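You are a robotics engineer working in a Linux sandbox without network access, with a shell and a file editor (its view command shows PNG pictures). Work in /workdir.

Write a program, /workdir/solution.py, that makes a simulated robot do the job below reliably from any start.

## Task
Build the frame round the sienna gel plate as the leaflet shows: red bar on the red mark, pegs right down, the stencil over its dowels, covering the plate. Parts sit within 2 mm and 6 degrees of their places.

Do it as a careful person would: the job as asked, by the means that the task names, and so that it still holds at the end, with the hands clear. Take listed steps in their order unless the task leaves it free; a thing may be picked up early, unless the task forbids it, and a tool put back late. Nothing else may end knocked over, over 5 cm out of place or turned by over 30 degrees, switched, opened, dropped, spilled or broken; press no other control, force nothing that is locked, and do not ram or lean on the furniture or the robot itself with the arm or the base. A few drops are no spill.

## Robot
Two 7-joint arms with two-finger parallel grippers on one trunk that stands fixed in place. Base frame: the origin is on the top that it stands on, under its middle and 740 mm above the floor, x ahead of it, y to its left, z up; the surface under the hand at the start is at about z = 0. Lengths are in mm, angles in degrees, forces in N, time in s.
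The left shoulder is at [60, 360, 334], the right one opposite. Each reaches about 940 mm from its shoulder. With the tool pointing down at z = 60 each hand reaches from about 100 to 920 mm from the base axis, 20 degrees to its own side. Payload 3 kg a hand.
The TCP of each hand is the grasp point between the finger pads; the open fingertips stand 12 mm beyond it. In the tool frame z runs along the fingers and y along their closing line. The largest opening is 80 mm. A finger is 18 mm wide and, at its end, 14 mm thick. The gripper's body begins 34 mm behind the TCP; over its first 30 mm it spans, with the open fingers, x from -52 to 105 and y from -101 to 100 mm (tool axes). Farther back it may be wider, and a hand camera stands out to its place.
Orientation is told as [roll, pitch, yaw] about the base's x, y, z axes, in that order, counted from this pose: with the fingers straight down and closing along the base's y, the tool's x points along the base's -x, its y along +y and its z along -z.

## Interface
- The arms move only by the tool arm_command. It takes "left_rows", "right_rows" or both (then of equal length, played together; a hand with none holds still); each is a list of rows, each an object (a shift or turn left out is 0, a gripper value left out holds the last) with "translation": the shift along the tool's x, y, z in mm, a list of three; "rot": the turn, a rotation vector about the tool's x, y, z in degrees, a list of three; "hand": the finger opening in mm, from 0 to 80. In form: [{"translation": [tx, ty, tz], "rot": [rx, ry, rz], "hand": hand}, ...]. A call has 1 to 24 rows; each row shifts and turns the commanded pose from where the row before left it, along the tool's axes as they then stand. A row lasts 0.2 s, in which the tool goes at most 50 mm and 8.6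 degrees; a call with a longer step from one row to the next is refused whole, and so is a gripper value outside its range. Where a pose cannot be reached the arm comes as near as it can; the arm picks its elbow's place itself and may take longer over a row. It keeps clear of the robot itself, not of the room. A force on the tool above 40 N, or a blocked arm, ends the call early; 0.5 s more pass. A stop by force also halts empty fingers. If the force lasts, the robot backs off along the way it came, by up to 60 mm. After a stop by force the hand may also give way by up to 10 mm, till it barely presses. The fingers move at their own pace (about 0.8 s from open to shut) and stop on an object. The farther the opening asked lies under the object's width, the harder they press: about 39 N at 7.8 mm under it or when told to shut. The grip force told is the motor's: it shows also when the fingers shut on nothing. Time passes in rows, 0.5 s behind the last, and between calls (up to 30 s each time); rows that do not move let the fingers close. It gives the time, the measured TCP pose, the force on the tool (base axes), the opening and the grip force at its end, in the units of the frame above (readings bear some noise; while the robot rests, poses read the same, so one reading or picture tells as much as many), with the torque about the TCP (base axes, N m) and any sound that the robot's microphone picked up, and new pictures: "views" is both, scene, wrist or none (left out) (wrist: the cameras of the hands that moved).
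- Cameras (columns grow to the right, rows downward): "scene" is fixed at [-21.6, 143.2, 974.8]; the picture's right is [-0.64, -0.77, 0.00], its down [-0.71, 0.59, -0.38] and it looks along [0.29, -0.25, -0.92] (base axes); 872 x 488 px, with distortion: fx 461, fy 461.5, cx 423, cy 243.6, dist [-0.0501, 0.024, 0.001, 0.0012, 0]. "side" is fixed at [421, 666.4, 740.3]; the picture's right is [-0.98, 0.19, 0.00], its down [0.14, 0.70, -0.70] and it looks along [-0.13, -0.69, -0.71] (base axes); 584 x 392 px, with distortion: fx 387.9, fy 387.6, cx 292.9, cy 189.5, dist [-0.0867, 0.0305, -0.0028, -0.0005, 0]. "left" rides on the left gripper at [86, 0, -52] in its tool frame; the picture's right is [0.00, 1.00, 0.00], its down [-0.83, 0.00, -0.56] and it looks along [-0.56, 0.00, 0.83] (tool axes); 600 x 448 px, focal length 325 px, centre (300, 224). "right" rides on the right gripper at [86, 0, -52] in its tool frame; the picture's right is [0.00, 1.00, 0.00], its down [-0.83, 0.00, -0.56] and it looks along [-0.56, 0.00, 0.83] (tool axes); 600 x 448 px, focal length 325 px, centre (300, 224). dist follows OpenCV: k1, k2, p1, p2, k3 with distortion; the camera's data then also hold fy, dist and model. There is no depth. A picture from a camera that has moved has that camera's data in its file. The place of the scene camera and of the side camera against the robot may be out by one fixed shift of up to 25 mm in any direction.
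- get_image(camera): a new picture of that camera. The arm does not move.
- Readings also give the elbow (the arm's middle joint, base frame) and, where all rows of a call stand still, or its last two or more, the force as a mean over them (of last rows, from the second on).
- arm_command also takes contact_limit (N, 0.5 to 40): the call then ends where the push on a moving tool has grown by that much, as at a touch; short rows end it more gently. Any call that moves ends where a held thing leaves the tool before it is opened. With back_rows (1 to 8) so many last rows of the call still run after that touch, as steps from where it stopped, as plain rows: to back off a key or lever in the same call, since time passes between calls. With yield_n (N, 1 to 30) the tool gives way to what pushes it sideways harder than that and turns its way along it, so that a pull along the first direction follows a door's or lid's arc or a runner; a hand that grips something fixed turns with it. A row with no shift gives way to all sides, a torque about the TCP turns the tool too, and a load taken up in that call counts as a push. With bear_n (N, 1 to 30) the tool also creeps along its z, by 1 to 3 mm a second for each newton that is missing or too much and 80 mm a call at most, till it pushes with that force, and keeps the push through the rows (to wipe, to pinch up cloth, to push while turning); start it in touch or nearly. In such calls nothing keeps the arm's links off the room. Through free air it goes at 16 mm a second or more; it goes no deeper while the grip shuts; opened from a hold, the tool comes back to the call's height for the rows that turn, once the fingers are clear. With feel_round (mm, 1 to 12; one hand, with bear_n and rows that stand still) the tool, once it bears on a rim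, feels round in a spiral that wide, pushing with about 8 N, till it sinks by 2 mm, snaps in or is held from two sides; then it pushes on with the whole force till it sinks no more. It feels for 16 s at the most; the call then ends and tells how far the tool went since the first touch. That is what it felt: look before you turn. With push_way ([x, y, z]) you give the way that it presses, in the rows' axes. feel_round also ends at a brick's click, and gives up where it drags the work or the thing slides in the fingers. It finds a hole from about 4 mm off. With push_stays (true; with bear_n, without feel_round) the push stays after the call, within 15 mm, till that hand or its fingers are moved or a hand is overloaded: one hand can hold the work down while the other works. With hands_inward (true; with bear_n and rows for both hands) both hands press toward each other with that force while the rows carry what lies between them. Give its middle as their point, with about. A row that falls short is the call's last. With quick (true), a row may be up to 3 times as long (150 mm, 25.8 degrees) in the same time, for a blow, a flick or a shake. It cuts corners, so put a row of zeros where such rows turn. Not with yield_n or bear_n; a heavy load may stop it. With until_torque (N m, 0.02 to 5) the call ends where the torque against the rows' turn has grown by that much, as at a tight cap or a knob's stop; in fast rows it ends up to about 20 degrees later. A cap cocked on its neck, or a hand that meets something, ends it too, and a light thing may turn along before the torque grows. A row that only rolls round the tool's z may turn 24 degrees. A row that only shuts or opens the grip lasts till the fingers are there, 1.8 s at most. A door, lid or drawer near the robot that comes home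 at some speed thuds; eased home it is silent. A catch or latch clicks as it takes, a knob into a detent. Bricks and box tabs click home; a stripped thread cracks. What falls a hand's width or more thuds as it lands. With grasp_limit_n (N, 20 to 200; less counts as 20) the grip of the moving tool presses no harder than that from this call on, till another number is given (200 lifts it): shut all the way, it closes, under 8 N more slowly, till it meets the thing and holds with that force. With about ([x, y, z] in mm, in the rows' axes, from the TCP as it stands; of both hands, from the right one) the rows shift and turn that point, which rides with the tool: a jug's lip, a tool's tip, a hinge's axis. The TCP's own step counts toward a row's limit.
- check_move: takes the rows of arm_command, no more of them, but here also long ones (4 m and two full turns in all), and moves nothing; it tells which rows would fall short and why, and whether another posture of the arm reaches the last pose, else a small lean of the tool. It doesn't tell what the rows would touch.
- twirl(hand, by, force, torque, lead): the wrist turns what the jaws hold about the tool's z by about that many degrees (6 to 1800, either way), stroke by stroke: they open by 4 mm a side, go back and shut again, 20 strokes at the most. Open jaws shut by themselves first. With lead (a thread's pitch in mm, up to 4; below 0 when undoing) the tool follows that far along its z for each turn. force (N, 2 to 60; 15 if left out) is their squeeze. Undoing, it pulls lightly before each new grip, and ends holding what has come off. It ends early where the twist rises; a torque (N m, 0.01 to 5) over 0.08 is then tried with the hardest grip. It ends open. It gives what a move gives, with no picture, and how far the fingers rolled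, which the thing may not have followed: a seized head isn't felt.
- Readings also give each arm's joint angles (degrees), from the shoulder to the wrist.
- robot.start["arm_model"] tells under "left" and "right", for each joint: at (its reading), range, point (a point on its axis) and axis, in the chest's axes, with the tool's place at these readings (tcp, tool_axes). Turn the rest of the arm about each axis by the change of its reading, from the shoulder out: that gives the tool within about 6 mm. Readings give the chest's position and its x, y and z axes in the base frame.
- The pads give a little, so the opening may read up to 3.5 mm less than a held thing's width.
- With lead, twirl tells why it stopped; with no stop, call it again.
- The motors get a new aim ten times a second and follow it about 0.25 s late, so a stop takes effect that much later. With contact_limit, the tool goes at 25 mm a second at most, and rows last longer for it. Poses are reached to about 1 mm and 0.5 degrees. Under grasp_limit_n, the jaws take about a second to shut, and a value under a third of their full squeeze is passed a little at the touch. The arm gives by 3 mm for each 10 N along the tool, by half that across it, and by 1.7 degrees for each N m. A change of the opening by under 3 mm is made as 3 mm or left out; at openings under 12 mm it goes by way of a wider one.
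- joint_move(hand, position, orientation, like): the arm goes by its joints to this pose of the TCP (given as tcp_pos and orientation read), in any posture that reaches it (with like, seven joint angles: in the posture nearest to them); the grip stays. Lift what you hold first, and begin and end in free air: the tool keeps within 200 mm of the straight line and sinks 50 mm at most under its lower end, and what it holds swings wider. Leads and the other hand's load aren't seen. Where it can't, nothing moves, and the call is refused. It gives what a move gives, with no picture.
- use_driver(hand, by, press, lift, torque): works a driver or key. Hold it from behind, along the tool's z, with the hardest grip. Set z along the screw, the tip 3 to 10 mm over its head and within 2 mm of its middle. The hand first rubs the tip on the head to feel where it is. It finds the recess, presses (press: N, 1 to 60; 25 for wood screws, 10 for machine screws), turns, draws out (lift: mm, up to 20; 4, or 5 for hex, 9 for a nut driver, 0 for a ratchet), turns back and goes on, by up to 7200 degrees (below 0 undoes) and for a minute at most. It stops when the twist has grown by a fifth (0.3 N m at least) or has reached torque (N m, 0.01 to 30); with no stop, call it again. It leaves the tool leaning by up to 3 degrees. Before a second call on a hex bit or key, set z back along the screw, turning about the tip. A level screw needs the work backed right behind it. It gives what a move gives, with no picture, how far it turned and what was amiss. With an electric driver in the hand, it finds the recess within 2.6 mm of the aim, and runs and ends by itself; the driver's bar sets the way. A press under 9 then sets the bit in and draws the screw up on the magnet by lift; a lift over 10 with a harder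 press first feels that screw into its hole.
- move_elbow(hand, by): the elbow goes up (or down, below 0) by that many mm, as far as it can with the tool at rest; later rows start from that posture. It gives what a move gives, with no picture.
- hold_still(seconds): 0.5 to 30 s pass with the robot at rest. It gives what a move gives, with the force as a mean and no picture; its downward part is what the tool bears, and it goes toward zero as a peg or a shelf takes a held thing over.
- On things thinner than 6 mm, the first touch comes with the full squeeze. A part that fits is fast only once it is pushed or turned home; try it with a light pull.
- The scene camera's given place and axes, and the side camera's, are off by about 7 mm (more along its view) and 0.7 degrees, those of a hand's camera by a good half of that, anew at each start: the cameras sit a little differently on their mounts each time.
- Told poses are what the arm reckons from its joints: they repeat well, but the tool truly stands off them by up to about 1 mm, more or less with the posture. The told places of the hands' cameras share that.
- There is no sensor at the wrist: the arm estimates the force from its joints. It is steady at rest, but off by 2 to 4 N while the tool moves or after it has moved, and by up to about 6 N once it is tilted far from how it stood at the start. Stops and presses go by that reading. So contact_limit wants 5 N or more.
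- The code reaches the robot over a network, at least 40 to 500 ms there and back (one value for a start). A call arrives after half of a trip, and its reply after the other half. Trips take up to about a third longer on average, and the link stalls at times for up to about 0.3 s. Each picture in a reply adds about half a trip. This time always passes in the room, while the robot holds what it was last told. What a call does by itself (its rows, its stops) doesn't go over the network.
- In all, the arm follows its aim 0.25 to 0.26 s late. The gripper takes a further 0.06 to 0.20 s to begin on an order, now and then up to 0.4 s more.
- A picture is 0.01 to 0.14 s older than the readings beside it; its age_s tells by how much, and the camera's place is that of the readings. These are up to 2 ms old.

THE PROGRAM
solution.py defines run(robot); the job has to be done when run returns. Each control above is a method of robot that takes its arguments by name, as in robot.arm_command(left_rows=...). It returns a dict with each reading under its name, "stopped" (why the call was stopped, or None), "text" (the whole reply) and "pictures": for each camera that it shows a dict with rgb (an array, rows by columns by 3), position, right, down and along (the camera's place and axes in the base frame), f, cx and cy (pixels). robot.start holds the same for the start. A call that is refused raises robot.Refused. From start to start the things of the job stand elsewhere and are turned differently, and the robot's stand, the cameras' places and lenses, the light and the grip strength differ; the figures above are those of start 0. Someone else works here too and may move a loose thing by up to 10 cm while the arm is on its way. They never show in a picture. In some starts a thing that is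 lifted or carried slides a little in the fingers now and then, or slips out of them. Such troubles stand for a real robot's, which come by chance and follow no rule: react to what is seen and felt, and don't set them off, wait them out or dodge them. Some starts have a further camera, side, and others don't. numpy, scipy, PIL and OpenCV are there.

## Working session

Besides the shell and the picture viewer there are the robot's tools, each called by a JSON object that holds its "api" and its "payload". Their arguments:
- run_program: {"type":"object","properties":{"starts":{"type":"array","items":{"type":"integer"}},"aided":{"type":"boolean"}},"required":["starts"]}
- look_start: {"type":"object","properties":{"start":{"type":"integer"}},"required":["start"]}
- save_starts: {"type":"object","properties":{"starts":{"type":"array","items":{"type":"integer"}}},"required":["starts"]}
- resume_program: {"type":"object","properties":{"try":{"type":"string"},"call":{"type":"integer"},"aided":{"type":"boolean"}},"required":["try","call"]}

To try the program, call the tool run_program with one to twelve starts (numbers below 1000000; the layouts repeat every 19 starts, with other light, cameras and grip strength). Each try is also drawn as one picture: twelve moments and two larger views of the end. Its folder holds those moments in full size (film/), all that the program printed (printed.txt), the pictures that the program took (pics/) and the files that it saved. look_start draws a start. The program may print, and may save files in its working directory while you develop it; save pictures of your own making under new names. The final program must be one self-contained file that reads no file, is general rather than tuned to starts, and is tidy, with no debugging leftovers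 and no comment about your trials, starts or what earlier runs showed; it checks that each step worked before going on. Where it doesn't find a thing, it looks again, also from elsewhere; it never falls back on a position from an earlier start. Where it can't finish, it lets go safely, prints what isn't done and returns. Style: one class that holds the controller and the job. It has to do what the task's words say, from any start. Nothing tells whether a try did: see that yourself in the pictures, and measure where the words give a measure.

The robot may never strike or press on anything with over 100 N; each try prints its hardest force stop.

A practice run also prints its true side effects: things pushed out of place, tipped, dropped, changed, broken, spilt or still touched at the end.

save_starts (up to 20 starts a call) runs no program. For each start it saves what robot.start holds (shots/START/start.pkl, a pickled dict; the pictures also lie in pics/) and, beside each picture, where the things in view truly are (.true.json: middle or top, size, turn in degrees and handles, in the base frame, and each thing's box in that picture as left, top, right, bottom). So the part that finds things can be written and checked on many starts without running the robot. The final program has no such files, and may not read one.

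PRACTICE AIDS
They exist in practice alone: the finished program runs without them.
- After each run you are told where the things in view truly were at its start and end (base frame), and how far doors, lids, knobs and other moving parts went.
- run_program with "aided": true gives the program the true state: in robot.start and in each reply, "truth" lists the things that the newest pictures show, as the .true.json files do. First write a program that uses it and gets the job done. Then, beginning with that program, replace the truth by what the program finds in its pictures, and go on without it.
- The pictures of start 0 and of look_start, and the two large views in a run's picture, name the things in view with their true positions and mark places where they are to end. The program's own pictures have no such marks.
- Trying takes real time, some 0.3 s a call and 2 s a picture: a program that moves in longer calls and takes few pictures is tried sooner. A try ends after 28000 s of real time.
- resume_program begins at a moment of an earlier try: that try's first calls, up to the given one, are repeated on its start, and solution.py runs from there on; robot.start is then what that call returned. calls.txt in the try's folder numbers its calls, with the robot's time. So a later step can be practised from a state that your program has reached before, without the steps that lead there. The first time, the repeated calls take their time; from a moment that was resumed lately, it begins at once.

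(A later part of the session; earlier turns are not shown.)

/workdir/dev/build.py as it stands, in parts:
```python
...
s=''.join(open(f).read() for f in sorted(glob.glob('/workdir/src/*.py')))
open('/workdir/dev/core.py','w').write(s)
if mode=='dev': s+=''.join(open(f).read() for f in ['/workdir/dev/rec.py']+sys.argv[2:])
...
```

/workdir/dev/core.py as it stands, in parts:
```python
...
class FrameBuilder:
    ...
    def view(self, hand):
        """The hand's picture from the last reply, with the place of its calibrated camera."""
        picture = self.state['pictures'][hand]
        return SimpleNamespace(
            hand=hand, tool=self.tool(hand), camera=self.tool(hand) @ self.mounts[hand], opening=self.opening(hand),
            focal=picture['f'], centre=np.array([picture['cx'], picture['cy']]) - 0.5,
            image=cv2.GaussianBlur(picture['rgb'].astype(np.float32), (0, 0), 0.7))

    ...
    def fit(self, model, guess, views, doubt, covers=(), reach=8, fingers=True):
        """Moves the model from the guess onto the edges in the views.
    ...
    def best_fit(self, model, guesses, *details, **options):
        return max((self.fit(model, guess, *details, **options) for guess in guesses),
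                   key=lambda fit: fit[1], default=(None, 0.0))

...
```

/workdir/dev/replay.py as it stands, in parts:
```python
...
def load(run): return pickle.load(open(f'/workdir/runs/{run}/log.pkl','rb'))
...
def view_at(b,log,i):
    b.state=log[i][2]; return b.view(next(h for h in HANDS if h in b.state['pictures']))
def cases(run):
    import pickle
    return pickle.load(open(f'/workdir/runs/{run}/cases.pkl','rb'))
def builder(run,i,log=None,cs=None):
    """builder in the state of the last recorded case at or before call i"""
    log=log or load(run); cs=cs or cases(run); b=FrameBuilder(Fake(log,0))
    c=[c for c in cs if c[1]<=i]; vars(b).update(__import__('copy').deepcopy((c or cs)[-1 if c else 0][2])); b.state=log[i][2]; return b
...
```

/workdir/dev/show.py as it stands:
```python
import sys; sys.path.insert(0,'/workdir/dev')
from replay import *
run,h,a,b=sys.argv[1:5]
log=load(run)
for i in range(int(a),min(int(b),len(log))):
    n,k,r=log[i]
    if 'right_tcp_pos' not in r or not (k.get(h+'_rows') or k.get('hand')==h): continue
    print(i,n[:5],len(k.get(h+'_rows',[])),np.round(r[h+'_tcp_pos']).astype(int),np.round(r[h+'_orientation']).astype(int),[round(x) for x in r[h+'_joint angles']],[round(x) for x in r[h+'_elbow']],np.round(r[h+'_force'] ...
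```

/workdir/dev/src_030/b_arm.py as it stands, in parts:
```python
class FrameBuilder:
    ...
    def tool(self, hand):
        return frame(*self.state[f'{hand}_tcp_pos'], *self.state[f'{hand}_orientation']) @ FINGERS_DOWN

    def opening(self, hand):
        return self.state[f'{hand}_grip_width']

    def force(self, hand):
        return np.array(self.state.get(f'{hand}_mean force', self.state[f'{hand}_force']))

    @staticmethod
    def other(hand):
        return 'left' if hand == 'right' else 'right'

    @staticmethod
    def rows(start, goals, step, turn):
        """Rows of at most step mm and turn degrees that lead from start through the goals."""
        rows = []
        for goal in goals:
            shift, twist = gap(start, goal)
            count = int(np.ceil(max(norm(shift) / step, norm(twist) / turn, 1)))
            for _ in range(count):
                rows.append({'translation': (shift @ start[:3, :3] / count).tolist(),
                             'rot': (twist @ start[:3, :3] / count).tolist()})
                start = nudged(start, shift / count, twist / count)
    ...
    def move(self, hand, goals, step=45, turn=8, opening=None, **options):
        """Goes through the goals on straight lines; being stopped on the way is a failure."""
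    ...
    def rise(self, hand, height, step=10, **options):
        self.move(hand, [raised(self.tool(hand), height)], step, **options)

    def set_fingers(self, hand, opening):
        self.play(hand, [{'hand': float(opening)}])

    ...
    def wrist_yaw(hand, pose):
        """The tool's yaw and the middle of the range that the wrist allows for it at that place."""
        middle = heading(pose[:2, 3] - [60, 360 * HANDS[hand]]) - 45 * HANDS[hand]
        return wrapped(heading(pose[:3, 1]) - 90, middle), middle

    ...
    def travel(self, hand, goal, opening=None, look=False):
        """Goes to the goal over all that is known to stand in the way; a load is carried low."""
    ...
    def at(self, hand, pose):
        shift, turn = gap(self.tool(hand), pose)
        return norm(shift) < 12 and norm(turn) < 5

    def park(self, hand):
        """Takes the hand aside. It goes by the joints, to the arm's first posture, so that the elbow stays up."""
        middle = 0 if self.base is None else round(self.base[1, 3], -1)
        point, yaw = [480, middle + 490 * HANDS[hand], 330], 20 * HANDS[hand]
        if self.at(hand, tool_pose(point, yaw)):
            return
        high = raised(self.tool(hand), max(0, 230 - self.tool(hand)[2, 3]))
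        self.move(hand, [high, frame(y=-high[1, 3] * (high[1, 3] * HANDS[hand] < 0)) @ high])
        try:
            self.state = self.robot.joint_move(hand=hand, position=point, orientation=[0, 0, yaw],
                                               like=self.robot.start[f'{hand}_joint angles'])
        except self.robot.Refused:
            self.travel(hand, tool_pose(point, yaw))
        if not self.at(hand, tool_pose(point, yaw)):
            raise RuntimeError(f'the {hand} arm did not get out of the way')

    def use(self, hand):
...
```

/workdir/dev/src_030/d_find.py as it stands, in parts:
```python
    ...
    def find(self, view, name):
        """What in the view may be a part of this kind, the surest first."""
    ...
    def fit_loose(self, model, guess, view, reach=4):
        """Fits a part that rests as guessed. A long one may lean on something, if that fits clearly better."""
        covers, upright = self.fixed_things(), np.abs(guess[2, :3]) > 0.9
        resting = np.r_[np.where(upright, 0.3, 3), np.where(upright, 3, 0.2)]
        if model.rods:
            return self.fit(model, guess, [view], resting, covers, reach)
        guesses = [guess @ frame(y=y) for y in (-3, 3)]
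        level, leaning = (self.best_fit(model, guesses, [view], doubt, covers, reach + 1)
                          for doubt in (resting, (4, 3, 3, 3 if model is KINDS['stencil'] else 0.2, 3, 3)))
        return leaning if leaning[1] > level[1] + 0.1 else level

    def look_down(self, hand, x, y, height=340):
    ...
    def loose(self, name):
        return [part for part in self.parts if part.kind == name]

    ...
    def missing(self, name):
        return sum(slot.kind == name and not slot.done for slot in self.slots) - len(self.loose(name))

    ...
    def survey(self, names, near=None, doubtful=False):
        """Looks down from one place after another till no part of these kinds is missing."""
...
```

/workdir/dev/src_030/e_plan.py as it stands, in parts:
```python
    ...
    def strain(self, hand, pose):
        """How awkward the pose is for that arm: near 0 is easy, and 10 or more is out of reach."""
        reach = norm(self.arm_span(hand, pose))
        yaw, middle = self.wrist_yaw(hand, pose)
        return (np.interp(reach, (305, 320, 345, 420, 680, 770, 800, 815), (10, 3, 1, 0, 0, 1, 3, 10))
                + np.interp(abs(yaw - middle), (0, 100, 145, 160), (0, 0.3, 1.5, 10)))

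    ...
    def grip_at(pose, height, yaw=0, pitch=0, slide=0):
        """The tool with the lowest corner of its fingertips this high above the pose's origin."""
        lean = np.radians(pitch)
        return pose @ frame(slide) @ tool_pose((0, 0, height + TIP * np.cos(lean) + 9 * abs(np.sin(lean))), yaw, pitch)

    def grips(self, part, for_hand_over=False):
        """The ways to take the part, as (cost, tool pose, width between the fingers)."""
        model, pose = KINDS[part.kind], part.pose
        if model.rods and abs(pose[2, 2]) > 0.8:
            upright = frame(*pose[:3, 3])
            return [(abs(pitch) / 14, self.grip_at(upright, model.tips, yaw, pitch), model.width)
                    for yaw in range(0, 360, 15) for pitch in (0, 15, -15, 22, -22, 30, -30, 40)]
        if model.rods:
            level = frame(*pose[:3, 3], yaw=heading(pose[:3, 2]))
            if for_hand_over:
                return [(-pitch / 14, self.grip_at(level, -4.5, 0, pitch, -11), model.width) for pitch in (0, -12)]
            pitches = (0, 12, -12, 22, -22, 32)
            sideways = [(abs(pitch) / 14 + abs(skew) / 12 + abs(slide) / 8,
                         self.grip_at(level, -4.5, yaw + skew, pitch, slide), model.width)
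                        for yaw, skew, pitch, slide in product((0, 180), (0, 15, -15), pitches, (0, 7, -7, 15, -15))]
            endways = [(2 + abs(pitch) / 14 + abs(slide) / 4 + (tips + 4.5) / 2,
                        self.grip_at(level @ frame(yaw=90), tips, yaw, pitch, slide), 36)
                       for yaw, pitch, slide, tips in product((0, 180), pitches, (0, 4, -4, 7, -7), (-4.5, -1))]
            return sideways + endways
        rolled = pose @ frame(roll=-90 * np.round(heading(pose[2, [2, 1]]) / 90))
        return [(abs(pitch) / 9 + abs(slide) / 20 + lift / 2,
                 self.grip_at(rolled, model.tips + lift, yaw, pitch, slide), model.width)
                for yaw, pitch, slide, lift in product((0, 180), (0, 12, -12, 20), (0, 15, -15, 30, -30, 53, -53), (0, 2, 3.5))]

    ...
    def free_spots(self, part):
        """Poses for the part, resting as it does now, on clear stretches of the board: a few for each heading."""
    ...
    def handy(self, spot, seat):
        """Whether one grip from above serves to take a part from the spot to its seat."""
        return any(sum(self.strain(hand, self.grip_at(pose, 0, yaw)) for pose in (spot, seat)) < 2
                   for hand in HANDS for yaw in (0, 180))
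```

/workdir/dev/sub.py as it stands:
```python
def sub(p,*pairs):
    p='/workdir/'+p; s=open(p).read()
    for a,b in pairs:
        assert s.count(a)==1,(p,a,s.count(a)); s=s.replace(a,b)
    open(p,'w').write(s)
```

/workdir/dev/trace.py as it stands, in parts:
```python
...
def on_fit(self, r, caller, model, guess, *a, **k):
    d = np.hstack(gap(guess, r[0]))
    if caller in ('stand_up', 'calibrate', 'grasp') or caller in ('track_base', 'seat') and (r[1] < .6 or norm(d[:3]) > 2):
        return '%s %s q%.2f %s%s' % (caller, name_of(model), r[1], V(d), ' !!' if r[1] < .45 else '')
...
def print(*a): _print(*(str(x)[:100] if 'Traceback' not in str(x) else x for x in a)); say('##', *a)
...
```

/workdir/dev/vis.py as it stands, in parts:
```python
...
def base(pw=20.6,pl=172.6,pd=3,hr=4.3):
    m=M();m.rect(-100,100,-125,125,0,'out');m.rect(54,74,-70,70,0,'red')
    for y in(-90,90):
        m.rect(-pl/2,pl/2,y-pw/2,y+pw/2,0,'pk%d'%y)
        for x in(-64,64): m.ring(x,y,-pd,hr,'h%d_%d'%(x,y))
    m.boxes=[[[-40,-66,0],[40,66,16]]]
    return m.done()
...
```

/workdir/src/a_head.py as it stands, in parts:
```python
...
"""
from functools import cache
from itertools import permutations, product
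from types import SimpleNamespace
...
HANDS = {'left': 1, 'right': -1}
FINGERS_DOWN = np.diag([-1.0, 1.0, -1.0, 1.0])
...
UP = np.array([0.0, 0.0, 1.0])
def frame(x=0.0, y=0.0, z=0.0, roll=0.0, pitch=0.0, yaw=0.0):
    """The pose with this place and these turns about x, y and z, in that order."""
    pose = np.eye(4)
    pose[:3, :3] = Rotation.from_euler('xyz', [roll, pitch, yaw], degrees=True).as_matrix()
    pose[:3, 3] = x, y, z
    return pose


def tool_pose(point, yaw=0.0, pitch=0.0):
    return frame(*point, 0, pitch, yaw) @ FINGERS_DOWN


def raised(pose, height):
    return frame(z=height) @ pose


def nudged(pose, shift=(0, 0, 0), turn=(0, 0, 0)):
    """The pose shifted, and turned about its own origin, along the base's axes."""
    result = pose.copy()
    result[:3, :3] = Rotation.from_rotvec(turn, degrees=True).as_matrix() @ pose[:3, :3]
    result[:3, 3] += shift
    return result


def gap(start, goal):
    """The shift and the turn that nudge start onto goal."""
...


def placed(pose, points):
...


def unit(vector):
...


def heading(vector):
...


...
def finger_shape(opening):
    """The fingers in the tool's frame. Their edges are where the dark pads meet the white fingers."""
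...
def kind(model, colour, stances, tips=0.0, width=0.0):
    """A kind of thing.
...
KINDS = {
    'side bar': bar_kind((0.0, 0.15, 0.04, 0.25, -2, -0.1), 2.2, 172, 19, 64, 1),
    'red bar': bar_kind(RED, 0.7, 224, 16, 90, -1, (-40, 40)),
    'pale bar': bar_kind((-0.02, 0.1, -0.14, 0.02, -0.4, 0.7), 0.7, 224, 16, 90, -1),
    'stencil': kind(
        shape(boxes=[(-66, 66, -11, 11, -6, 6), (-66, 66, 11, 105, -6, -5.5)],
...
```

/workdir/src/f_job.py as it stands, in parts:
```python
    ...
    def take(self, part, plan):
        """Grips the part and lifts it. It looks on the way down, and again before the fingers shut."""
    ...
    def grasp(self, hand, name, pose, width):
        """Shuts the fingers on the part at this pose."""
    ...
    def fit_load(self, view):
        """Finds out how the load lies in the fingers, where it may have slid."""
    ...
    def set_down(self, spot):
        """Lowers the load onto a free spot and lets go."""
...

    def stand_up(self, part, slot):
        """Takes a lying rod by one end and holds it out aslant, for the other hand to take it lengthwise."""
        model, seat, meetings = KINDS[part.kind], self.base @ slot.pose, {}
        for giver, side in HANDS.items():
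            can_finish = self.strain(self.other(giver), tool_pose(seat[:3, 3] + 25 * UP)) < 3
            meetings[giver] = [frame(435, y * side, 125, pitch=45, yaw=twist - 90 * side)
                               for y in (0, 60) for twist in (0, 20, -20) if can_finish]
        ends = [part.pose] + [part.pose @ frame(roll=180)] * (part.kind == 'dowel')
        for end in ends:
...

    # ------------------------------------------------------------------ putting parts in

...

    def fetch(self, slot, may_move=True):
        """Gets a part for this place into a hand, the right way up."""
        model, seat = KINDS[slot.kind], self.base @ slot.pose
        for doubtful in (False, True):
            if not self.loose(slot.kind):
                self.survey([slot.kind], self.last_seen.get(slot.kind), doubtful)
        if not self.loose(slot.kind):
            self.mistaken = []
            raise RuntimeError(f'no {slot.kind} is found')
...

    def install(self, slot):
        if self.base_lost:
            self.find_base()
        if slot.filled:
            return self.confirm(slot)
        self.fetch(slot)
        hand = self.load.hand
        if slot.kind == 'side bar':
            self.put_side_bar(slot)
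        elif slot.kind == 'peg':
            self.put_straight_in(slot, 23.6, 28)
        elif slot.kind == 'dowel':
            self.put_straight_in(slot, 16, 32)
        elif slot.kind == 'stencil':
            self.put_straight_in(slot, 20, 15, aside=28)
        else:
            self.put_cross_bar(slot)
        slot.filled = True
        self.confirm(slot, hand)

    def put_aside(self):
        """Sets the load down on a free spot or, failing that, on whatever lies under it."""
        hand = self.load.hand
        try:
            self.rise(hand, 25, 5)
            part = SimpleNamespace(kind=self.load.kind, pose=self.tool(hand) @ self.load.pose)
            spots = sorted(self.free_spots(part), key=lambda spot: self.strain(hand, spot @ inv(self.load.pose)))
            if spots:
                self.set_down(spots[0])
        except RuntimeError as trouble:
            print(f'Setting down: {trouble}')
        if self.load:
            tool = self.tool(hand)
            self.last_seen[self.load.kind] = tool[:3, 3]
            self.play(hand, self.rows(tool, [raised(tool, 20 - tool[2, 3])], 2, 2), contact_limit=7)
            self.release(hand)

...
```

```bash
cd /workdir && python dev/show.py 031_start33 right 617 640 | cut -c1-130 | tail -9;  python dev/show.py 031_start33 right 660 680 | cut -c1-130 | tail -8; python dev/show.py 030_start15 left 270 300 | cut -c1-130 | awk '{print}' | tail -16; python dev/show.py 030_start7 left 320 345 | cut -c1-130 | head -12; grep -n "plan\|stand_up" runs/030_start15/trace.txt | cut -c1-220 | sed -n 5,12p
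```

```text
623 arm_c 7 [389  94  26] [ 0  0 89] [11, 44, 41, 119, -52, 36, -1] [312, -258, 515] [0 0 0] 
624 arm_c 1 [389  94  26] [ 0  0 90] [11, 45, 41, 119, -52, 36, -2] [312, -258, 515] [0 0 0] 
625 arm_c 4 [388  94  46] [ 0  0 90] [9, 42, 43, 120, -50, 37, -3] [305, -264, 527] [ 0 -1  0] 
626 arm_c 7 [435 -14 125] [  0 -40  90] [-38, 48, 60, 144, -54, 0, -28] [310, -467, 514] [-1  0 -2] 
627 arm_c 4 [434 -14 124] [  0 -40  90] [-38, 48, 60, 144, -54, 0, -28] [311, -466, 514] [-1  0 -1] 
634 arm_c 1 [435 -13 123] [  0 -41  90] [-38, 48, 60, 144, -54, 0, -28] [312, -466, 513] [-1  0 -1] 
635 arm_c 7 [ 435 -101  226] [  0 -41  90] [-76, 57, 90, 154, -47, 24, -38] [205, -598, 504] [ 0  0 -1] 
636 arm_c 2 [ 435 -101  230] [  0 -41  90] [-76, 58, 90, 154, -47, 24, -38] [203, -600, 504] [ 0  0 -1] 
637 joint 0 [ 480 -580  330] [  0   0 -20] [-22, -12, -6, 133, -1, 59, -7] [68, -372, 660] [ 0 -2  0] 
663 arm_c 1 [310  79  28] [ 0  0 18] [58, 28, 2, 134, -4, 18, 45] [175, -172, 575] [-1 -2  1] 
664 arm_c 4 [310  79  47] [ 0  0 18] [58, 25, 2, 135, -3, 20, 45] [168, -183, 586] [-1 -1  0] 
665 arm_c 14 [434 -12 123] [  0 -45  90] [-5, 36, 24, 129, -98, -29, 27] [308, -346, 546] [ 0 -1 -2] 
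666 arm_c 4 [435 -13 123] [  0 -45  90] [-6, 37, 26, 128, -100, -29, 28] [311, -351, 543] [ 0 -1 -2] 
673 arm_c 1 [435 -13 123] [  0 -45  90] [-6, 37, 26, 128, -100, -29, 28] [311, -351, 543] [ 0 -1 -1] 
674 arm_c 7 [ 435 -109  218] [  0 -45  90] [-43, 31, 57, 127, -144, -33, 68] [256, -446, 581] [ 0 -1 -2] 
675 arm_c 2 [ 436 -109  230] [  0 -45  90] [-46, 32, 63, 126, -150, -33, 75] [253, -454, 581] [ 1 -1 -1] 
676 joint 0 [ 480 -579  330] [  0   0 -20] [-22, -12, -6, 133, -2, 60, -6] [69, -372, 660] [-1 -1 -1] 
270 arm_c 5 [ 382 -235  123] [  0 -22 -90] [5, 56, 59, 108, -64, 33, 6] [340, 264, 472] [ 0 -1  0] 
271 arm_c 9 [382   0 229] [  0 -22 -90] [-54, 47, 95, 145, -56, 36, -9] [259, 498, 553] [ 0 -2  0] 
272 joint 0 [480 400 330] [ 0  0 20] [-11, -22, 5, 142, 2, 60, 13] [21, 344, 658] [ 0 -1  0] 
279 arm_c 19 [ 377 -263  118] [ 0  0 -8] [39, 46, 30, 89, -27, 53, 70] [249, 154, 503] [0 0 0] 
280 arm_c 4 [ 376 -264   92] [ 0  0 -8] [40, 48, 29, 90, -28, 50, 70] [253, 149, 492] [-2 -1  0] 
281 arm_c 3 [ 376 -266   57] [ 0  0 -7] [41, 52, 27, 88, -29, 47, 72] [257, 139, 472] [0 0 2] 
282 arm_c 7 [ 376 -265   32] [ 0  0 -7] [42, 54, 26, 87, -30, 45, 72] [259, 133, 457] [ 0 -2  1] 
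283 arm_c 6 [ 376 -265   27] [ 0  0 -7] [42, 55, 25, 87, -30, 45, 72] [260, 131, 454] [-1  0  1] 
284 arm_c 1 [ 376 -265   27] [ 0  0 -7] [42, 55, 25, 86, -30, 46, 72] [259, 130, 454] [-1  0  1] 
285 arm_c 4 [ 376 -265   47] [ 0  0 -7] [42, 53, 26, 87, -29, 47, 72] [257, 135, 466] [-1  0 -1] 
286 arm_c 19 [433  15 124] [  0 -37 -90] [-40, 49, 62, 142, -64, 6, -18] [310, 473, 511] [ 0 -4  0] 
287 arm_c 4 [435  13 124] [  0 -37 -90] [-40, 50, 62, 142, -63, 7, -19] [312, 475, 508] [-1 -3  1] 
294 arm_c 1 [435  13 124] [  0 -37 -90] [-40, 50, 62, 142, -63, 7, -19] [312, 475, 508] [-1 -4  1] 
295 arm_c 7 [436  95 232] [  0 -37 -90] [-74, 58, 92, 152, -51, 29, -32] [211, 596, 502] [ 0 -3  0] 
296 arm_c 2 [436  95 232] [  0 -37 -90] [-74, 58, 92, 151, -51, 29, -32] [211, 596, 501] [ 0 -2  0] 
297 joint 0 [480 400 330] [ 0  0 20] [-11, -22, 5, 142, 2, 60, 13] [22, 345, 658] [ 0 -2  0] 
320 arm_c 2 [383  47  76] [  1   0 -90] [110, 32, -58, 142, 56, 32, -86] [55, 146, 581] [ 0 -1  0] 
321 arm_c 4 [384  47  74] [  1   0 -90] [110, 32, -58, 142, 57, 32, -86] [56, 144, 579] [-2  1  0] 
322 arm_c 4 [384  47  72] [  0   0 -90] [109, 32, -57, 142, 57, 32, -86] [57, 143, 578] [-1 -1  0] 
323 arm_c 4 [384  47  71] [  0   0 -90] [109, 32, -57, 142, 57, 32, -86] [57, 143, 578] [-1 -1  4] 
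324 arm_c 4 [384  47  70] [  0   0 -90] [109, 32, -57, 142, 57, 32, -86] [58, 143, 578] [-2  0  8] 
325 arm_c 4 [384  47  70] [  1   0 -90] [109, 32, -56, 142, 58, 31, -87] [58, 142, 577] [-1  0 12] 
326 arm_c 4 [384  46  69] [  1   0 -90] [109, 32, -56, 142, 58, 31, -87] [59, 142, 577] [-1 -2 16] 
327 arm_c 4 [384  47  67] [  1   0 -90] [108, 32, -56, 142, 58, 31, -87] [59, 141, 576] [-1 -2 16] 
328 arm_c 4 [384  47  65] [  1  -1 -90] [108, 33, -55, 142, 59, 31, -87] [60, 140, 575] [-3 -2 16] 
329 arm_c 4 [384  47  64] [  1   0 -90] [108, 33, -55, 142, 59, 31, -87] [61, 139, 574] [-3  1 19] 
330 arm_c 4 [384  47  62] [  1  -1 -90] [107, 33, -54, 142, 59, 30, -88] [61, 138, 574] [-1  0 20] 
331 arm_c 4 [384  47  60] [  1  -1 -90] [107, 33, -54, 142, 60, 30, -88] [62, 137, 573] [-1 -1 20] 
31:  97  210s plan: red bar (387.5 -262.0 33.9|z 0.01 0.02 1.00|x58) -> left cost 0.5 open 38 grip (387.7 -261.7 46.9|z -0.01 -0.02 -1.00|x58) put (383.7 -91.9 44.8|z 0.00 0.00 -1.00|x90)
37: 120  261s plan: pale bar (385.1 -326.4 20.0|z -0.00 -0.00 1.00|x1) -> left cost 1.6 open 38 grip (385.1 -326.4 33.0|z 0.00 0.00 -1.00|x1) put (256.2 -92.6 45.5|z 0.00 -0.00 -1.00|x90)
42: 144  312s plan: peg (245.3 -266.4 29.5|z -0.00 0.00 1.00|x-0) -> left cost 0.1 open 34 grip (245.3 -266.4 49.8|z 0.00 0.00 -1.00|x75) put (383.4 -2.3 54.5|z -0.00 0.00 -1.00|x75)
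50: 181  375s plan: peg (245.6 -315.8 29.5|z -0.00 0.00 1.00|x0) -> left cost 0.3 open 34 grip (245.6 -315.8 49.8|z 0.00 0.00 -1.00|x60) put (255.5 -182.4 54.3|z -0.00 0.00 -1.00|x60)
64: 224  435s plan: peg (245.4 -365.8 29.5|z -0.00 0.00 1.00|x-0) -> left cost 2.6 open 34 grip (245.4 -365.8 51.7|z -0.18 -0.18 -0.97|x45) put (255.5 -2.2 56.5|z -0.22 -0.13 -0.97|x30)
72: 260  498s plan: peg (258.3 -453.6 29.5|z 0.00 -0.00 1.00|x0) -> left cost 2.6 open 34 grip (258.3 -453.6 52.3|z -0.00 -0.37 -0.93|x90) put (383.6 -182.2 57.0|z 0.00 -0.37 -0.93|x90)
81: 278  535s plan: peg (386.7 -265.5 18.9|z 0.98 -0.14 0.14|x-8) -> left cost 2.2 open 26 grip (375.8 -263.9 26.7|z 0.00 0.00 -1.00|x172) put (435.0 13.5 124.6|z 0.00 -0.60 -0.80|x90)
87: 290  564s fit: stand_up peg q0.58 [-0.2 -0.4 -0.2 0.0 -0.0 -0.0]
```

```bash
cd /workdir && ls runs/031_start33 runs/031_start33/film | head -40; python - <<'EOF'
import pickle
log=pickle.load(open('/workdir/runs/031_start33/log.pkl','rb'))
print(log[727][2]['text'][:900])
print({k:(v['position'] if isinstance(v,dict) else v) for k,v in log[0][2]['pictures'].items()})
print(log[727][2]['right_tcp_pos'])
EOF
```

```text
runs/031_start33:
calls.txt
cases.pkl
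film
film.png
log.pkl
pics
printed.txt
solution.py
trace.txt

runs/031_start33/film:
00_0s.png
01_51s.png
02_87s.png
03_147s.png
04_214s.png
05_332s.png
06_460s.png
07_669s.png
08_784s.png
09_971s.png
10_1139s.png
11_1395s.png
time_s: 1363.6
left_tcp_pos: [493.0, 208.9, 403.3]
left_orientation: [-16.0, 14.9, 4.6]
left_force: [1.3, 1.0, -0.7]
left_wrist_torque: [-0.09, 0.24, 0.01]
left_grip_width: 79.8
left_grip_force: 0.0
left_joint angles: [105.1, -63.3, -66.1, 120.2, -34.1, 89.0, 60.0]
left_elbow: [202.2, 599.1, 506.0]
right_tcp_pos: [480.5, -579.5, 329.6]
right_orientation: [-0.3, 0.2, -19.8]
right_force: [0.1, -0.5, -0.1]
right_wrist_torque: [-0.12, 0.08, 0.15]
right_grip_width: 40.5
right_grip_force: 0.0
right_joint angles: [-21.8, -12.3, -5.5, 132.6, -1.7, 59.7, -6.5]
right_elbow: [69.0, -371.8, 660.2]
the left wrist leant on something, up to 73 N
chest position: [-0.1, 0.1, 334.1]
chest axes: [[1.0, 0.0004, -0.0003], [-0.0004, 1.0, 0.0], [0.0003, 0.0, 1.0]]
hardest press of base, trunk or arm so far: 53 N
stops so far: 1
stopped (left hand): the arm was blocked (hand on something outside); the commanded
{'scene': array([  45.7, -102.9, 1065.6]), 'right': array([ 412.1, -452.7,  335.6]), 'left': array([460.2,  92.5, 360.5]), 'side': array([294.8, 685.3, 655. ])}
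[480.5, -579.5, 329.6]
```

View /workdir/runs/031_start33/film/11_1395s.png

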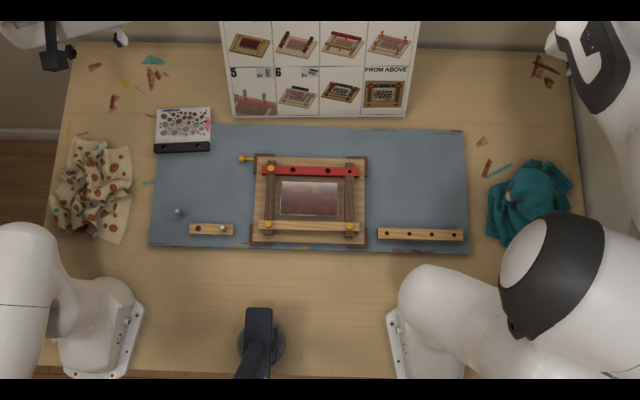

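```bash
cd /workdir && python - <<'EOF'
import pickle
from PIL import Image
log=pickle.load(open('/workdir/runs/031_start33/log.pkl','rb'))
p=log[0][2]['pictures']
ims=[Image.fromarray(p[k]['rgb']) for k in ('scene','side')]
W=sum(i.width for i in ims); H=max(i.height for i in ims)
m=Image.new('RGB',(W,H)); x=0
for i in ims: m.paste(i,(x,0)); x+=i.width
m.save('/tmp/m.png')
EOF
```

```text
(no output)
```

View /tmp/m.png

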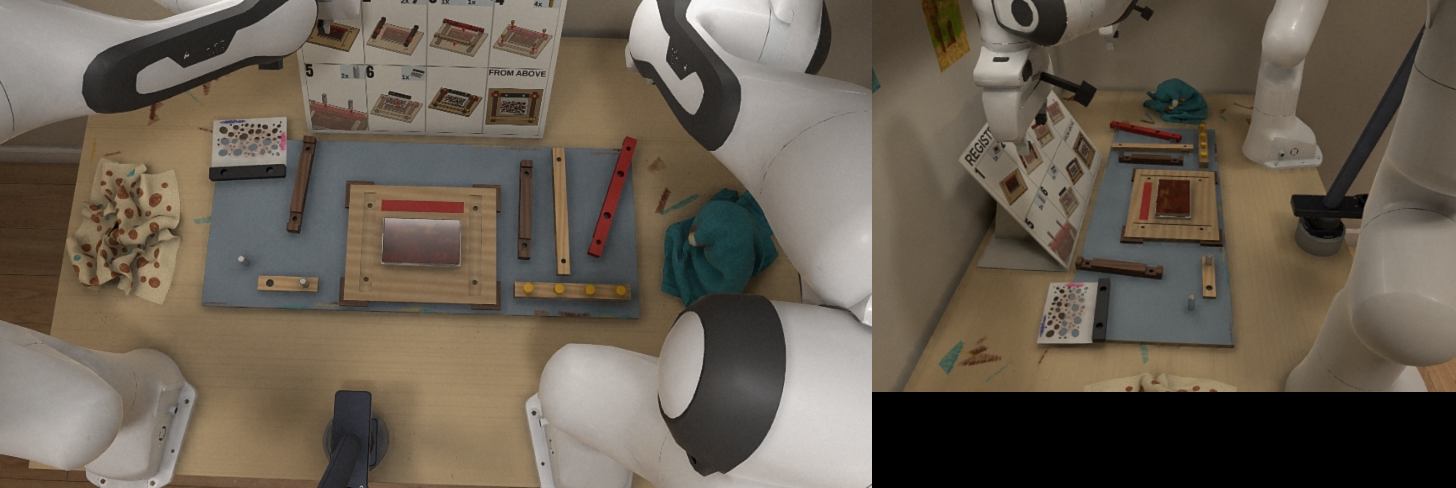

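```bash
cd /workdir && cat > /tmp/e1.py <<'EOF'
import sys; sys.path.insert(0,'/workdir/dev')
from sub import sub
sub('src/b_arm.py',
('''    def park(self, hand):
        """Takes the hand aside. It goes by the joints, to the arm's first posture, so that the elbow stays up."""
        middle = 0 if self.base is None else round(self.base[1, 3], -1)
        point, yaw = [480, middle + 490 * HANDS[hand], 330], 20 * HANDS[hand]
        if self.at(hand, tool_pose(point, yaw)):
            return
        high = raised(self.tool(hand), max(0, 230 - self.tool(hand)[2, 3]))
        self.move(hand, [high, frame(y=-high[1, 3] * (high[1, 3] * HANDS[hand] < 0)) @ high])
        try:
            self.state = self.robot.joint_move(hand=hand, position=point, orientation=[0, 0, yaw],
                                               like=self.robot.start[f'{hand}_joint angles'])
        except self.robot.Refused:
            self.travel(hand, tool_pose(point, yaw))
        if not self.at(hand, tool_pose(point, yaw)):
            raise RuntimeError(f'the {hand} arm did not get out of the way')
''','''    def wound_up(self, hand):
        """Whether the shoulder has turned so far that the elbow would sink outward from here on."""
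        return abs(self.state[f'{hand}_joint angles'][0]) > 110

    def go_by_joints(self, hand, goal):
        """Goes to the goal in the posture that is nearest to the arm's first one, with the elbow up."""
        angles = Rotation.from_matrix((goal @ FINGERS_DOWN)[:3, :3]).as_euler('xyz', degrees=True)
        with suppress(self.robot.Refused):
            if self.wound_up(hand) or abs(self.state[f'{hand}_elbow'][1]) > 480:
                self.state = self.robot.move_elbow(hand=hand, by=300)
        with suppress(self.robot.Refused):
            self.state = self.robot.joint_move(hand=hand, position=goal[:3, 3].tolist(), orientation=angles.tolist(),
                                               like=self.robot.start[f'{hand}_joint angles'])
        if not self.at(hand, goal):
            self.travel(hand, goal)

    def park(self, hand):
        """Takes the hand up and aside."""
        middle = 0 if self.base is None else round(self.base[1, 3], -1)
        goal = tool_pose((480, middle + 490 * HANDS[hand], 330), 20 * HANDS[hand])
        if not self.at(hand, goal):
            high = raised(self.tool(hand), max(0, 230 - self.tool(hand)[2, 3]))
            self.move(hand, [high, frame(y=-high[1, 3] * (high[1, 3] * HANDS[hand] < 0)) @ high])
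            self.go_by_joints(hand, goal)
'''))
sub('src/a_head.py',('from functools import cache\n','from contextlib import suppress\nfrom functools import cache\n'))
sub('src/d_find.py',
('''        return leaning if leaning[1] > level[1] + 0.1 else level
''','''        best = leaning if leaning[1] > level[1] + 0.1 else level
        slid = [best[0] @ frame(x) for x in (-24, -16, -8, 8, 16, 24) if 0.3 < best[1] < 0.66]
        return max(best, self.best_fit(model, slid, [view], resting, covers, reach + 1), key=lambda fit: fit[1])
'''))
sub('src/e_plan.py',
('''        rolled = pose @ frame(roll=-90 * np.round(heading(pose[2, [2, 1]]) / 90))
''','''        rolled = pose @ frame(roll=-self.roll_of(pose))
        if for_hand_over:
            return [(0, self.grip_at(rolled, -2, yaw, 0, slide), model.width) for yaw, slide in ((0, -42), (180, 42))]
'''),
('''    def grips(self, part, for_hand_over=False):
''','''    @staticmethod
    def roll_of(pose):
        """How far a bar is rolled from right way up, in whole quarter turns."""
        return 90 * np.round(heading(pose[2, [2, 1]]) / 90)

    def grips(self, part, for_hand_over=False):
'''))
s=open('src/f_job.py').read()
a=s.index('    def stand_up('); b=s.index('    # ------------------------------------------------------------------ putting parts in')
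s=s[:a]+'''    def hand_over(self, part, plan, second):
        """Takes the part and holds it out aslant. The other hand takes it with the second grip, told in its axes."""
        self.take(part, plan)
        giver, taker = plan.hand, self.other(plan.hand)
        self.travel(giver, plan.put, look=True)
        model, pose = self.fit_load(self.view(giver))
        grip = pose @ second
        self.travel(taker, grip @ frame(z=-110), opening=40)
        self.move(taker, [grip @ frame(z=-50)], 20, look=True)
        covers = [(finger_shape(self.opening(giver))[0], self.tool(giver))]
        seen, quality = self.fit(model, pose, [self.view(taker)], (2, 2, 0.7, 1, 1, 1), covers)
        if quality < 0.25:
            raise RuntimeError(f'the {part.kind} is not seen in the other hand')
        grip = nudged(grip, seen[:3, 3] - pose[:3, 3])
        self.move(taker, [grip @ frame(z=-22)], 10)
        self.move(taker, [grip], 3, contact_limit=10)
        self.grasp(taker, part.kind, seen, model.width)
        self.set_fingers(giver, 40)
        back = self.tool(giver) @ frame(z=-55)
        self.move(giver, [back, tool_pose((back[0, 3], 200 * HANDS[giver], 240), self.wrist_yaw(giver, back)[0])], 20)
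        self.park(giver)
        if self.wound_up(taker):
            self.rise(taker, 50)
            self.go_by_joints(taker, self.tool(taker))

    def stand_up(self, part, slot):
        """Takes a lying rod by one end, for the other hand to take it lengthwise. Gives whether there was a way."""
        model, seat, meetings = KINDS[part.kind], self.base @ slot.pose, {}
        for giver, side in HANDS.items():
            can_finish = self.strain(self.other(giver), tool_pose(seat[:3, 3] + 25 * UP)) < 3
            meetings[giver] = [frame(435, 0, 125, pitch=45, yaw=twist - 90 * side) for twist in (0, 20, -20) if can_finish]
        for end in [part.pose] + [part.pose @ frame(roll=180)] * (part.kind == 'dowel'):
            ahead = unit(end[:3, 2])
            across = unit(np.cross(UP, ahead))
            part.pose = end.copy()
            part.pose[:3, :2] = np.c_[np.cross(across, ahead), across]
            plan = self.plan(part, self.grips(part, for_hand_over=True), meetings)
            if plan:
                self.hand_over(part, plan, self.grip_at(frame(), model.tips + 2, 180))
                puts = [seat @ frame(yaw=yaw) @ inv(self.load.pose) for yaw in range(0, 360, 15)]
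                easiest = np.argmin([self.strain(self.load.hand, put) for put in puts])
                self.load.pose = self.load.pose @ frame(yaw=-15 * easiest)
                return True
        return False

    def roll_over(self, part):
        """Rolls a bar by a quarter turn, from hand to hand, and lays it down. Gives whether there was a way."""
        roll = self.roll_of(part.pose)
        turn = 90 * np.sign(roll)
        meetings = {giver: [frame(430, 0, 150, roll - turn / 2, 0, 180 * (turn * side < 0))]
                    for giver, side in HANDS.items()}
        plan = self.plan(part, self.grips(part, for_hand_over=True), meetings)
        if plan:
            first = frame(roll=roll) @ inv(part.pose) @ plan.grip
            self.hand_over(part, plan, frame(roll=turn - roll) @ frame(yaw=180) @ first)
            self.put_aside()
        return bool(plan)

    def lay_out(self, part, slot):
        """Moves a part to a free spot where it may be easier to take. Gives whether there was a way."""
        spots = [spot for spot in self.free_spots(part) if norm(np.hstack(gap(spot, part.pose))) > 40
                 and (slot.kind != 'stencil' or self.handy(spot, self.base @ slot.pose))]
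        plan = self.plan(part, self.grips(part), dict.fromkeys(HANDS, spots))
        if plan:
            self.take(part, plan)
            self.set_down(spots[plan.goal])
        return bool(plan)

    def pick(self, part, slot):
        """Takes a part that is the right way up with a grip that serves to put it in. Gives whether there was a way."""
        turns = range(0, 360, 15 if KINDS[part.kind].rods else 360 if part.kind == 'stencil' else 180)
        goals = [self.base @ slot.pose @ frame(yaw=turn) for turn in turns]
        plan = self.plan(part, self.grips(part), dict.fromkeys(HANDS, goals))
        if plan:
            self.take(part, plan)
            self.load.pose = self.load.pose @ frame(yaw=-turns[plan.goal])
        return bool(plan)

'''+s[b:]
a=s.index('    def fetch('); b=s.index('    def install(')
s=s[:a]+'''    def fetch(self, slot, moves=3):
        """Gets a part for this place into a hand, the right way up. One that lies on the base is taken first."""
        if self.missing(slot.kind):
            self.survey([slot.kind], self.last_seen.get(slot.kind))
        if not self.loose(slot.kind):
            self.survey([slot.kind], self.last_seen.get(slot.kind), doubtful=True)
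        if not self.loose(slot.kind):
            self.mistaken = []
            raise RuntimeError(f'no {slot.kind} is found')

        def rank(part):
            place = placed(inv(self.base), part.pose[:3, 3])
            return (np.abs(place[:2]) > (105, 130)).any(), part.pose[2, 2] < 0.8, norm(place - slot.pose[:3, 3])
        parts = sorted(self.loose(slot.kind), key=rank)
        for part in parts:
            upright, lying = part.pose[2, 2] > 0.8, KINDS[part.kind].rods and abs(part.pose[2, 2]) < 0.8
            if upright and self.pick(part, slot) or lying and self.stand_up(part, slot):
                return
            rolled = part.kind.endswith('bar') and self.roll_of(part.pose)
            if moves and (rolled and self.roll_over(part) or self.lay_out(part, slot)):
                return self.fetch(slot, moves - 1)
        self.mistaken += parts
        self.parts = [part for part in self.parts if part.kind != slot.kind]
        raise RuntimeError(f'no hand can take the {slot.kind}')

'''+s[b:]
open('src/f_job.py','w').write(s)
sub('src/f_job.py',
('''            part = SimpleNamespace(kind=self.load.kind, pose=self.tool(hand) @ self.load.pose)
''','''            upright = tool_pose(self.tool(hand)[:3, 3], self.wrist_yaw(hand, self.tool(hand))[0])
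            part = SimpleNamespace(kind=self.load.kind, pose=upright @ self.load.pose)
'''))
sub('dev/trace.py',("caller in ('stand_up', 'calibrate', 'grasp')","caller in ('hand_over', 'grasp')"))
EOF
python /tmp/e1.py && python dev/build.py dev dev/trace.py dev/drops.py && cat > /tmp/t1.py <<'EOF'
import sys; sys.path.insert(0,'/workdir/dev')
from replay import *
import time
run='031_start19'; log=load(run); cs=cases(run)
b=builder(run,77,log,cs)
for i in range(77,100):
    r=log[i][2]
    if r.get('pictures'):
        v=view_at(b,log,i); t=time.time(); f=b.find(v,'side bar')
        print(i,'%.1fs'%(time.time()-t),[(round(p.merit,2),np.round(p.pose[:3,3]).tolist(),round(p.pose[2,2],1)) for p in f[:3]])
# geometry of the hand-over
for roll in (90,-90,180,-180):
    part=SimpleNamespace(kind='side bar',pose=frame(380,-200,22,roll,0,20))
    r=b.roll_of(part.pose); turn=90*np.sign(r)
    for giver,side in HANDS.items():
        M=frame(430,0,150,r-turn/2,0,180*(turn*side<0))
        for c,g,w in b.grips(part,True):
            first=frame(roll=r)@inv(part.pose)@g; second=frame(roll=turn-r)@frame(yaw=180)@first
            G=M@inv(part.pose)@g; T=M@second
            print(roll,giver,'G',G[:3,3],G[:3,2],G[:3,0],'T',T[:3,3],T[:3,2],T[:3,0],'z after',(FINGERS_DOWN@inv(second))[:3,2], round(b.strain(giver,G),1), round(b.strain(b.other(giver),T),1))
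EOF
python /tmp/t1.py
```

```text
1371 lines
80 14.5s [(np.float64(0.45), [351.0, -49.0, 49.0], np.float64(1.0)), (np.float64(0.42), [351.0, -49.0, 50.0], np.float64(1.0)), (np.float64(0.3), [351.0, -48.0, 48.0], np.float64(0.0))]
85 6.5s [(np.float64(0.54), [352.0, -48.0, 49.0], np.float64(1.0)), (np.float64(0.52), [352.0, -48.0, 50.0], np.float64(1.0)), (np.float64(0.35), [352.0, -48.0, 48.0], np.float64(-0.0))]
88 5.2s [(np.float64(0.31), [351.0, -48.0, 50.0], np.float64(1.0)), (np.float64(0.3), [352.0, -48.0, 49.0], np.float64(1.0)), (np.float64(0.21), [351.0, -47.0, 54.0], np.float64(0.0))]
93 9.2s [(np.float64(0.63), [351.0, -48.0, 49.0], np.float64(1.0)), (np.float64(0.6), [351.0, -49.0, 50.0], np.float64(1.0)), (np.float64(0.28), [354.0, -51.0, 54.0], np.float64(-0.0))]
97 7.2s [(np.float64(0.11), [369.0, -48.0, 53.0], np.float64(0.0)), (np.float64(0.1), [370.0, -48.0, 54.0], np.float64(-0.0)), (np.float64(0.09), [369.0, -48.0, 53.0], np.float64(0.0))]
90 left G [388.     7.28 157.28] [-0.   -0.71 -0.71] [-1. -0.  0.] T [472.    -7.28 157.28] [ 0.    0.71 -0.71] [ 1. -0. -0.] z after [-0. -0.  1.] 0.8 0.3
90 left G [472.     7.28 157.28] [-0.   -0.71 -0.71] [ 1. -0.  0.] T [388.    -7.28 157.28] [ 0.    0.71 -0.71] [-1.  0.  0.] z after [0. 0. 1.] 0.3 0.8
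90 right G [472.    -7.28 157.28] [ 0.    0.71 -0.71] [ 1. -0.  0.] T [388.     7.28 157.28] [-0.   -0.71 -0.71] [-1.  0. -0.] z after [-0. -0.  1.] 0.3 0.8
90 right G [388.    -7.28 157.28] [ 0.    0.71 -0.71] [-1.  0.  0.] T [472.     7.28 157.28] [-0.   -0.71 -0.71] [ 1. -0.  0.] z after [0. 0. 1.] 0.8 0.3
-90 left G [472.     7.28 157.28] [-0.   -0.71 -0.71] [ 1. -0. -0.] T [388.    -7.28 157.28] [ 0.    0.71 -0.71] [-1.  0.  0.] z after [0. 0. 1.] 0.3 0.8
-90 left G [388.     7.28 157.28] [-0.   -0.71 -0.71] [-1.  0. -0.] T [472.    -7.28 157.28] [ 0.    0.71 -0.71] [ 1. -0. -0.] z after [-0. -0.  1.] 0.8 0.3
-90 right G [388.    -7.28 157.28] [ 0.    0.71 -0.71] [-1. -0. -0.] T [472.     7.28 157.28] [-0.   -0.71 -0.71] [ 1. -0.  0.] z after [0. 0. 1.] 0.8 0.3
-90 right G [472.    -7.28 157.28] [ 0.    0.71 -0.71] [ 1. -0. -0.] T [388.     7.28 157.28] [-0.   -0.71 -0.71] [-1.  0. -0.] z after [-0. -0.  1.] 0.3 0.8
180 left G [388.     7.28 157.28] [-0.   -0.71 -0.71] [-1. -0. -0.] T [472.    -7.28 157.28] [ 0.    0.71 -0.71] [ 1. -0. -0.] z after [-0.  1.  0.] 0.8 0.3
180 left G [472.     7.28 157.28] [-0.   -0.71 -0.71] [ 1. -0.  0.] T [388.    -7.28 157.28] [ 0.    0.71 -0.71] [-1.  0.  0.] z after [ 0. -1.  0.] 0.3 0.8
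180 right G [472.    -7.28 157.28] [ 0.    0.71 -0.71] [ 1. -0. -0.] T [388.     7.28 157.28] [-0.   -0.71 -0.71] [-1.  0. -0.] z after [-0.  1.  0.] 0.3 0.8
180 right G [388.    -7.28 157.28] [ 0.    0.71 -0.71] [-1.  0.  0.] T [472.     7.28 157.28] [-0.   -0.71 -0.71] [ 1. -0.  0.] z after [ 0. -1.  0.] 0.8 0.3
-180 left G [472.     7.28 157.28] [-0.   -0.71 -0.71] [ 1. -0.  0.] T [388.    -7.28 157.28] [ 0.    0.71 -0.71] [-1.  0.  0.] z after [ 0. -1.  0.] 0.3 0.8
-180 left G [388.     7.28 157.28] [-0.   -0.71 -0.71] [-1.  0. -0.] T [472.    -7.28 157.28] [ 0.    0.71 -0.71] [ 1. -0. -0.] z after [-0.  1.  0.] 0.8 0.3
-180 right G [388.    -7.28 157.28] [ 0.    0.71 -0.71] [-1. -0.  0.] T [472.     7.28 157.28] [-0.   -0.71 -0.71] [ 1. -0.  0.] z after [ 0. -1.  0.] 0.8 0.3
-180 right G [472.    -7.28 157.28] [ 0.    0.71 -0.71] [ 1. -0. -0.] T [388.     7.28 157.28] [-0.   -0.71 -0.71] [-1.  0. -0.] z after [-0.  1.  0.] 0.3 0.8
```

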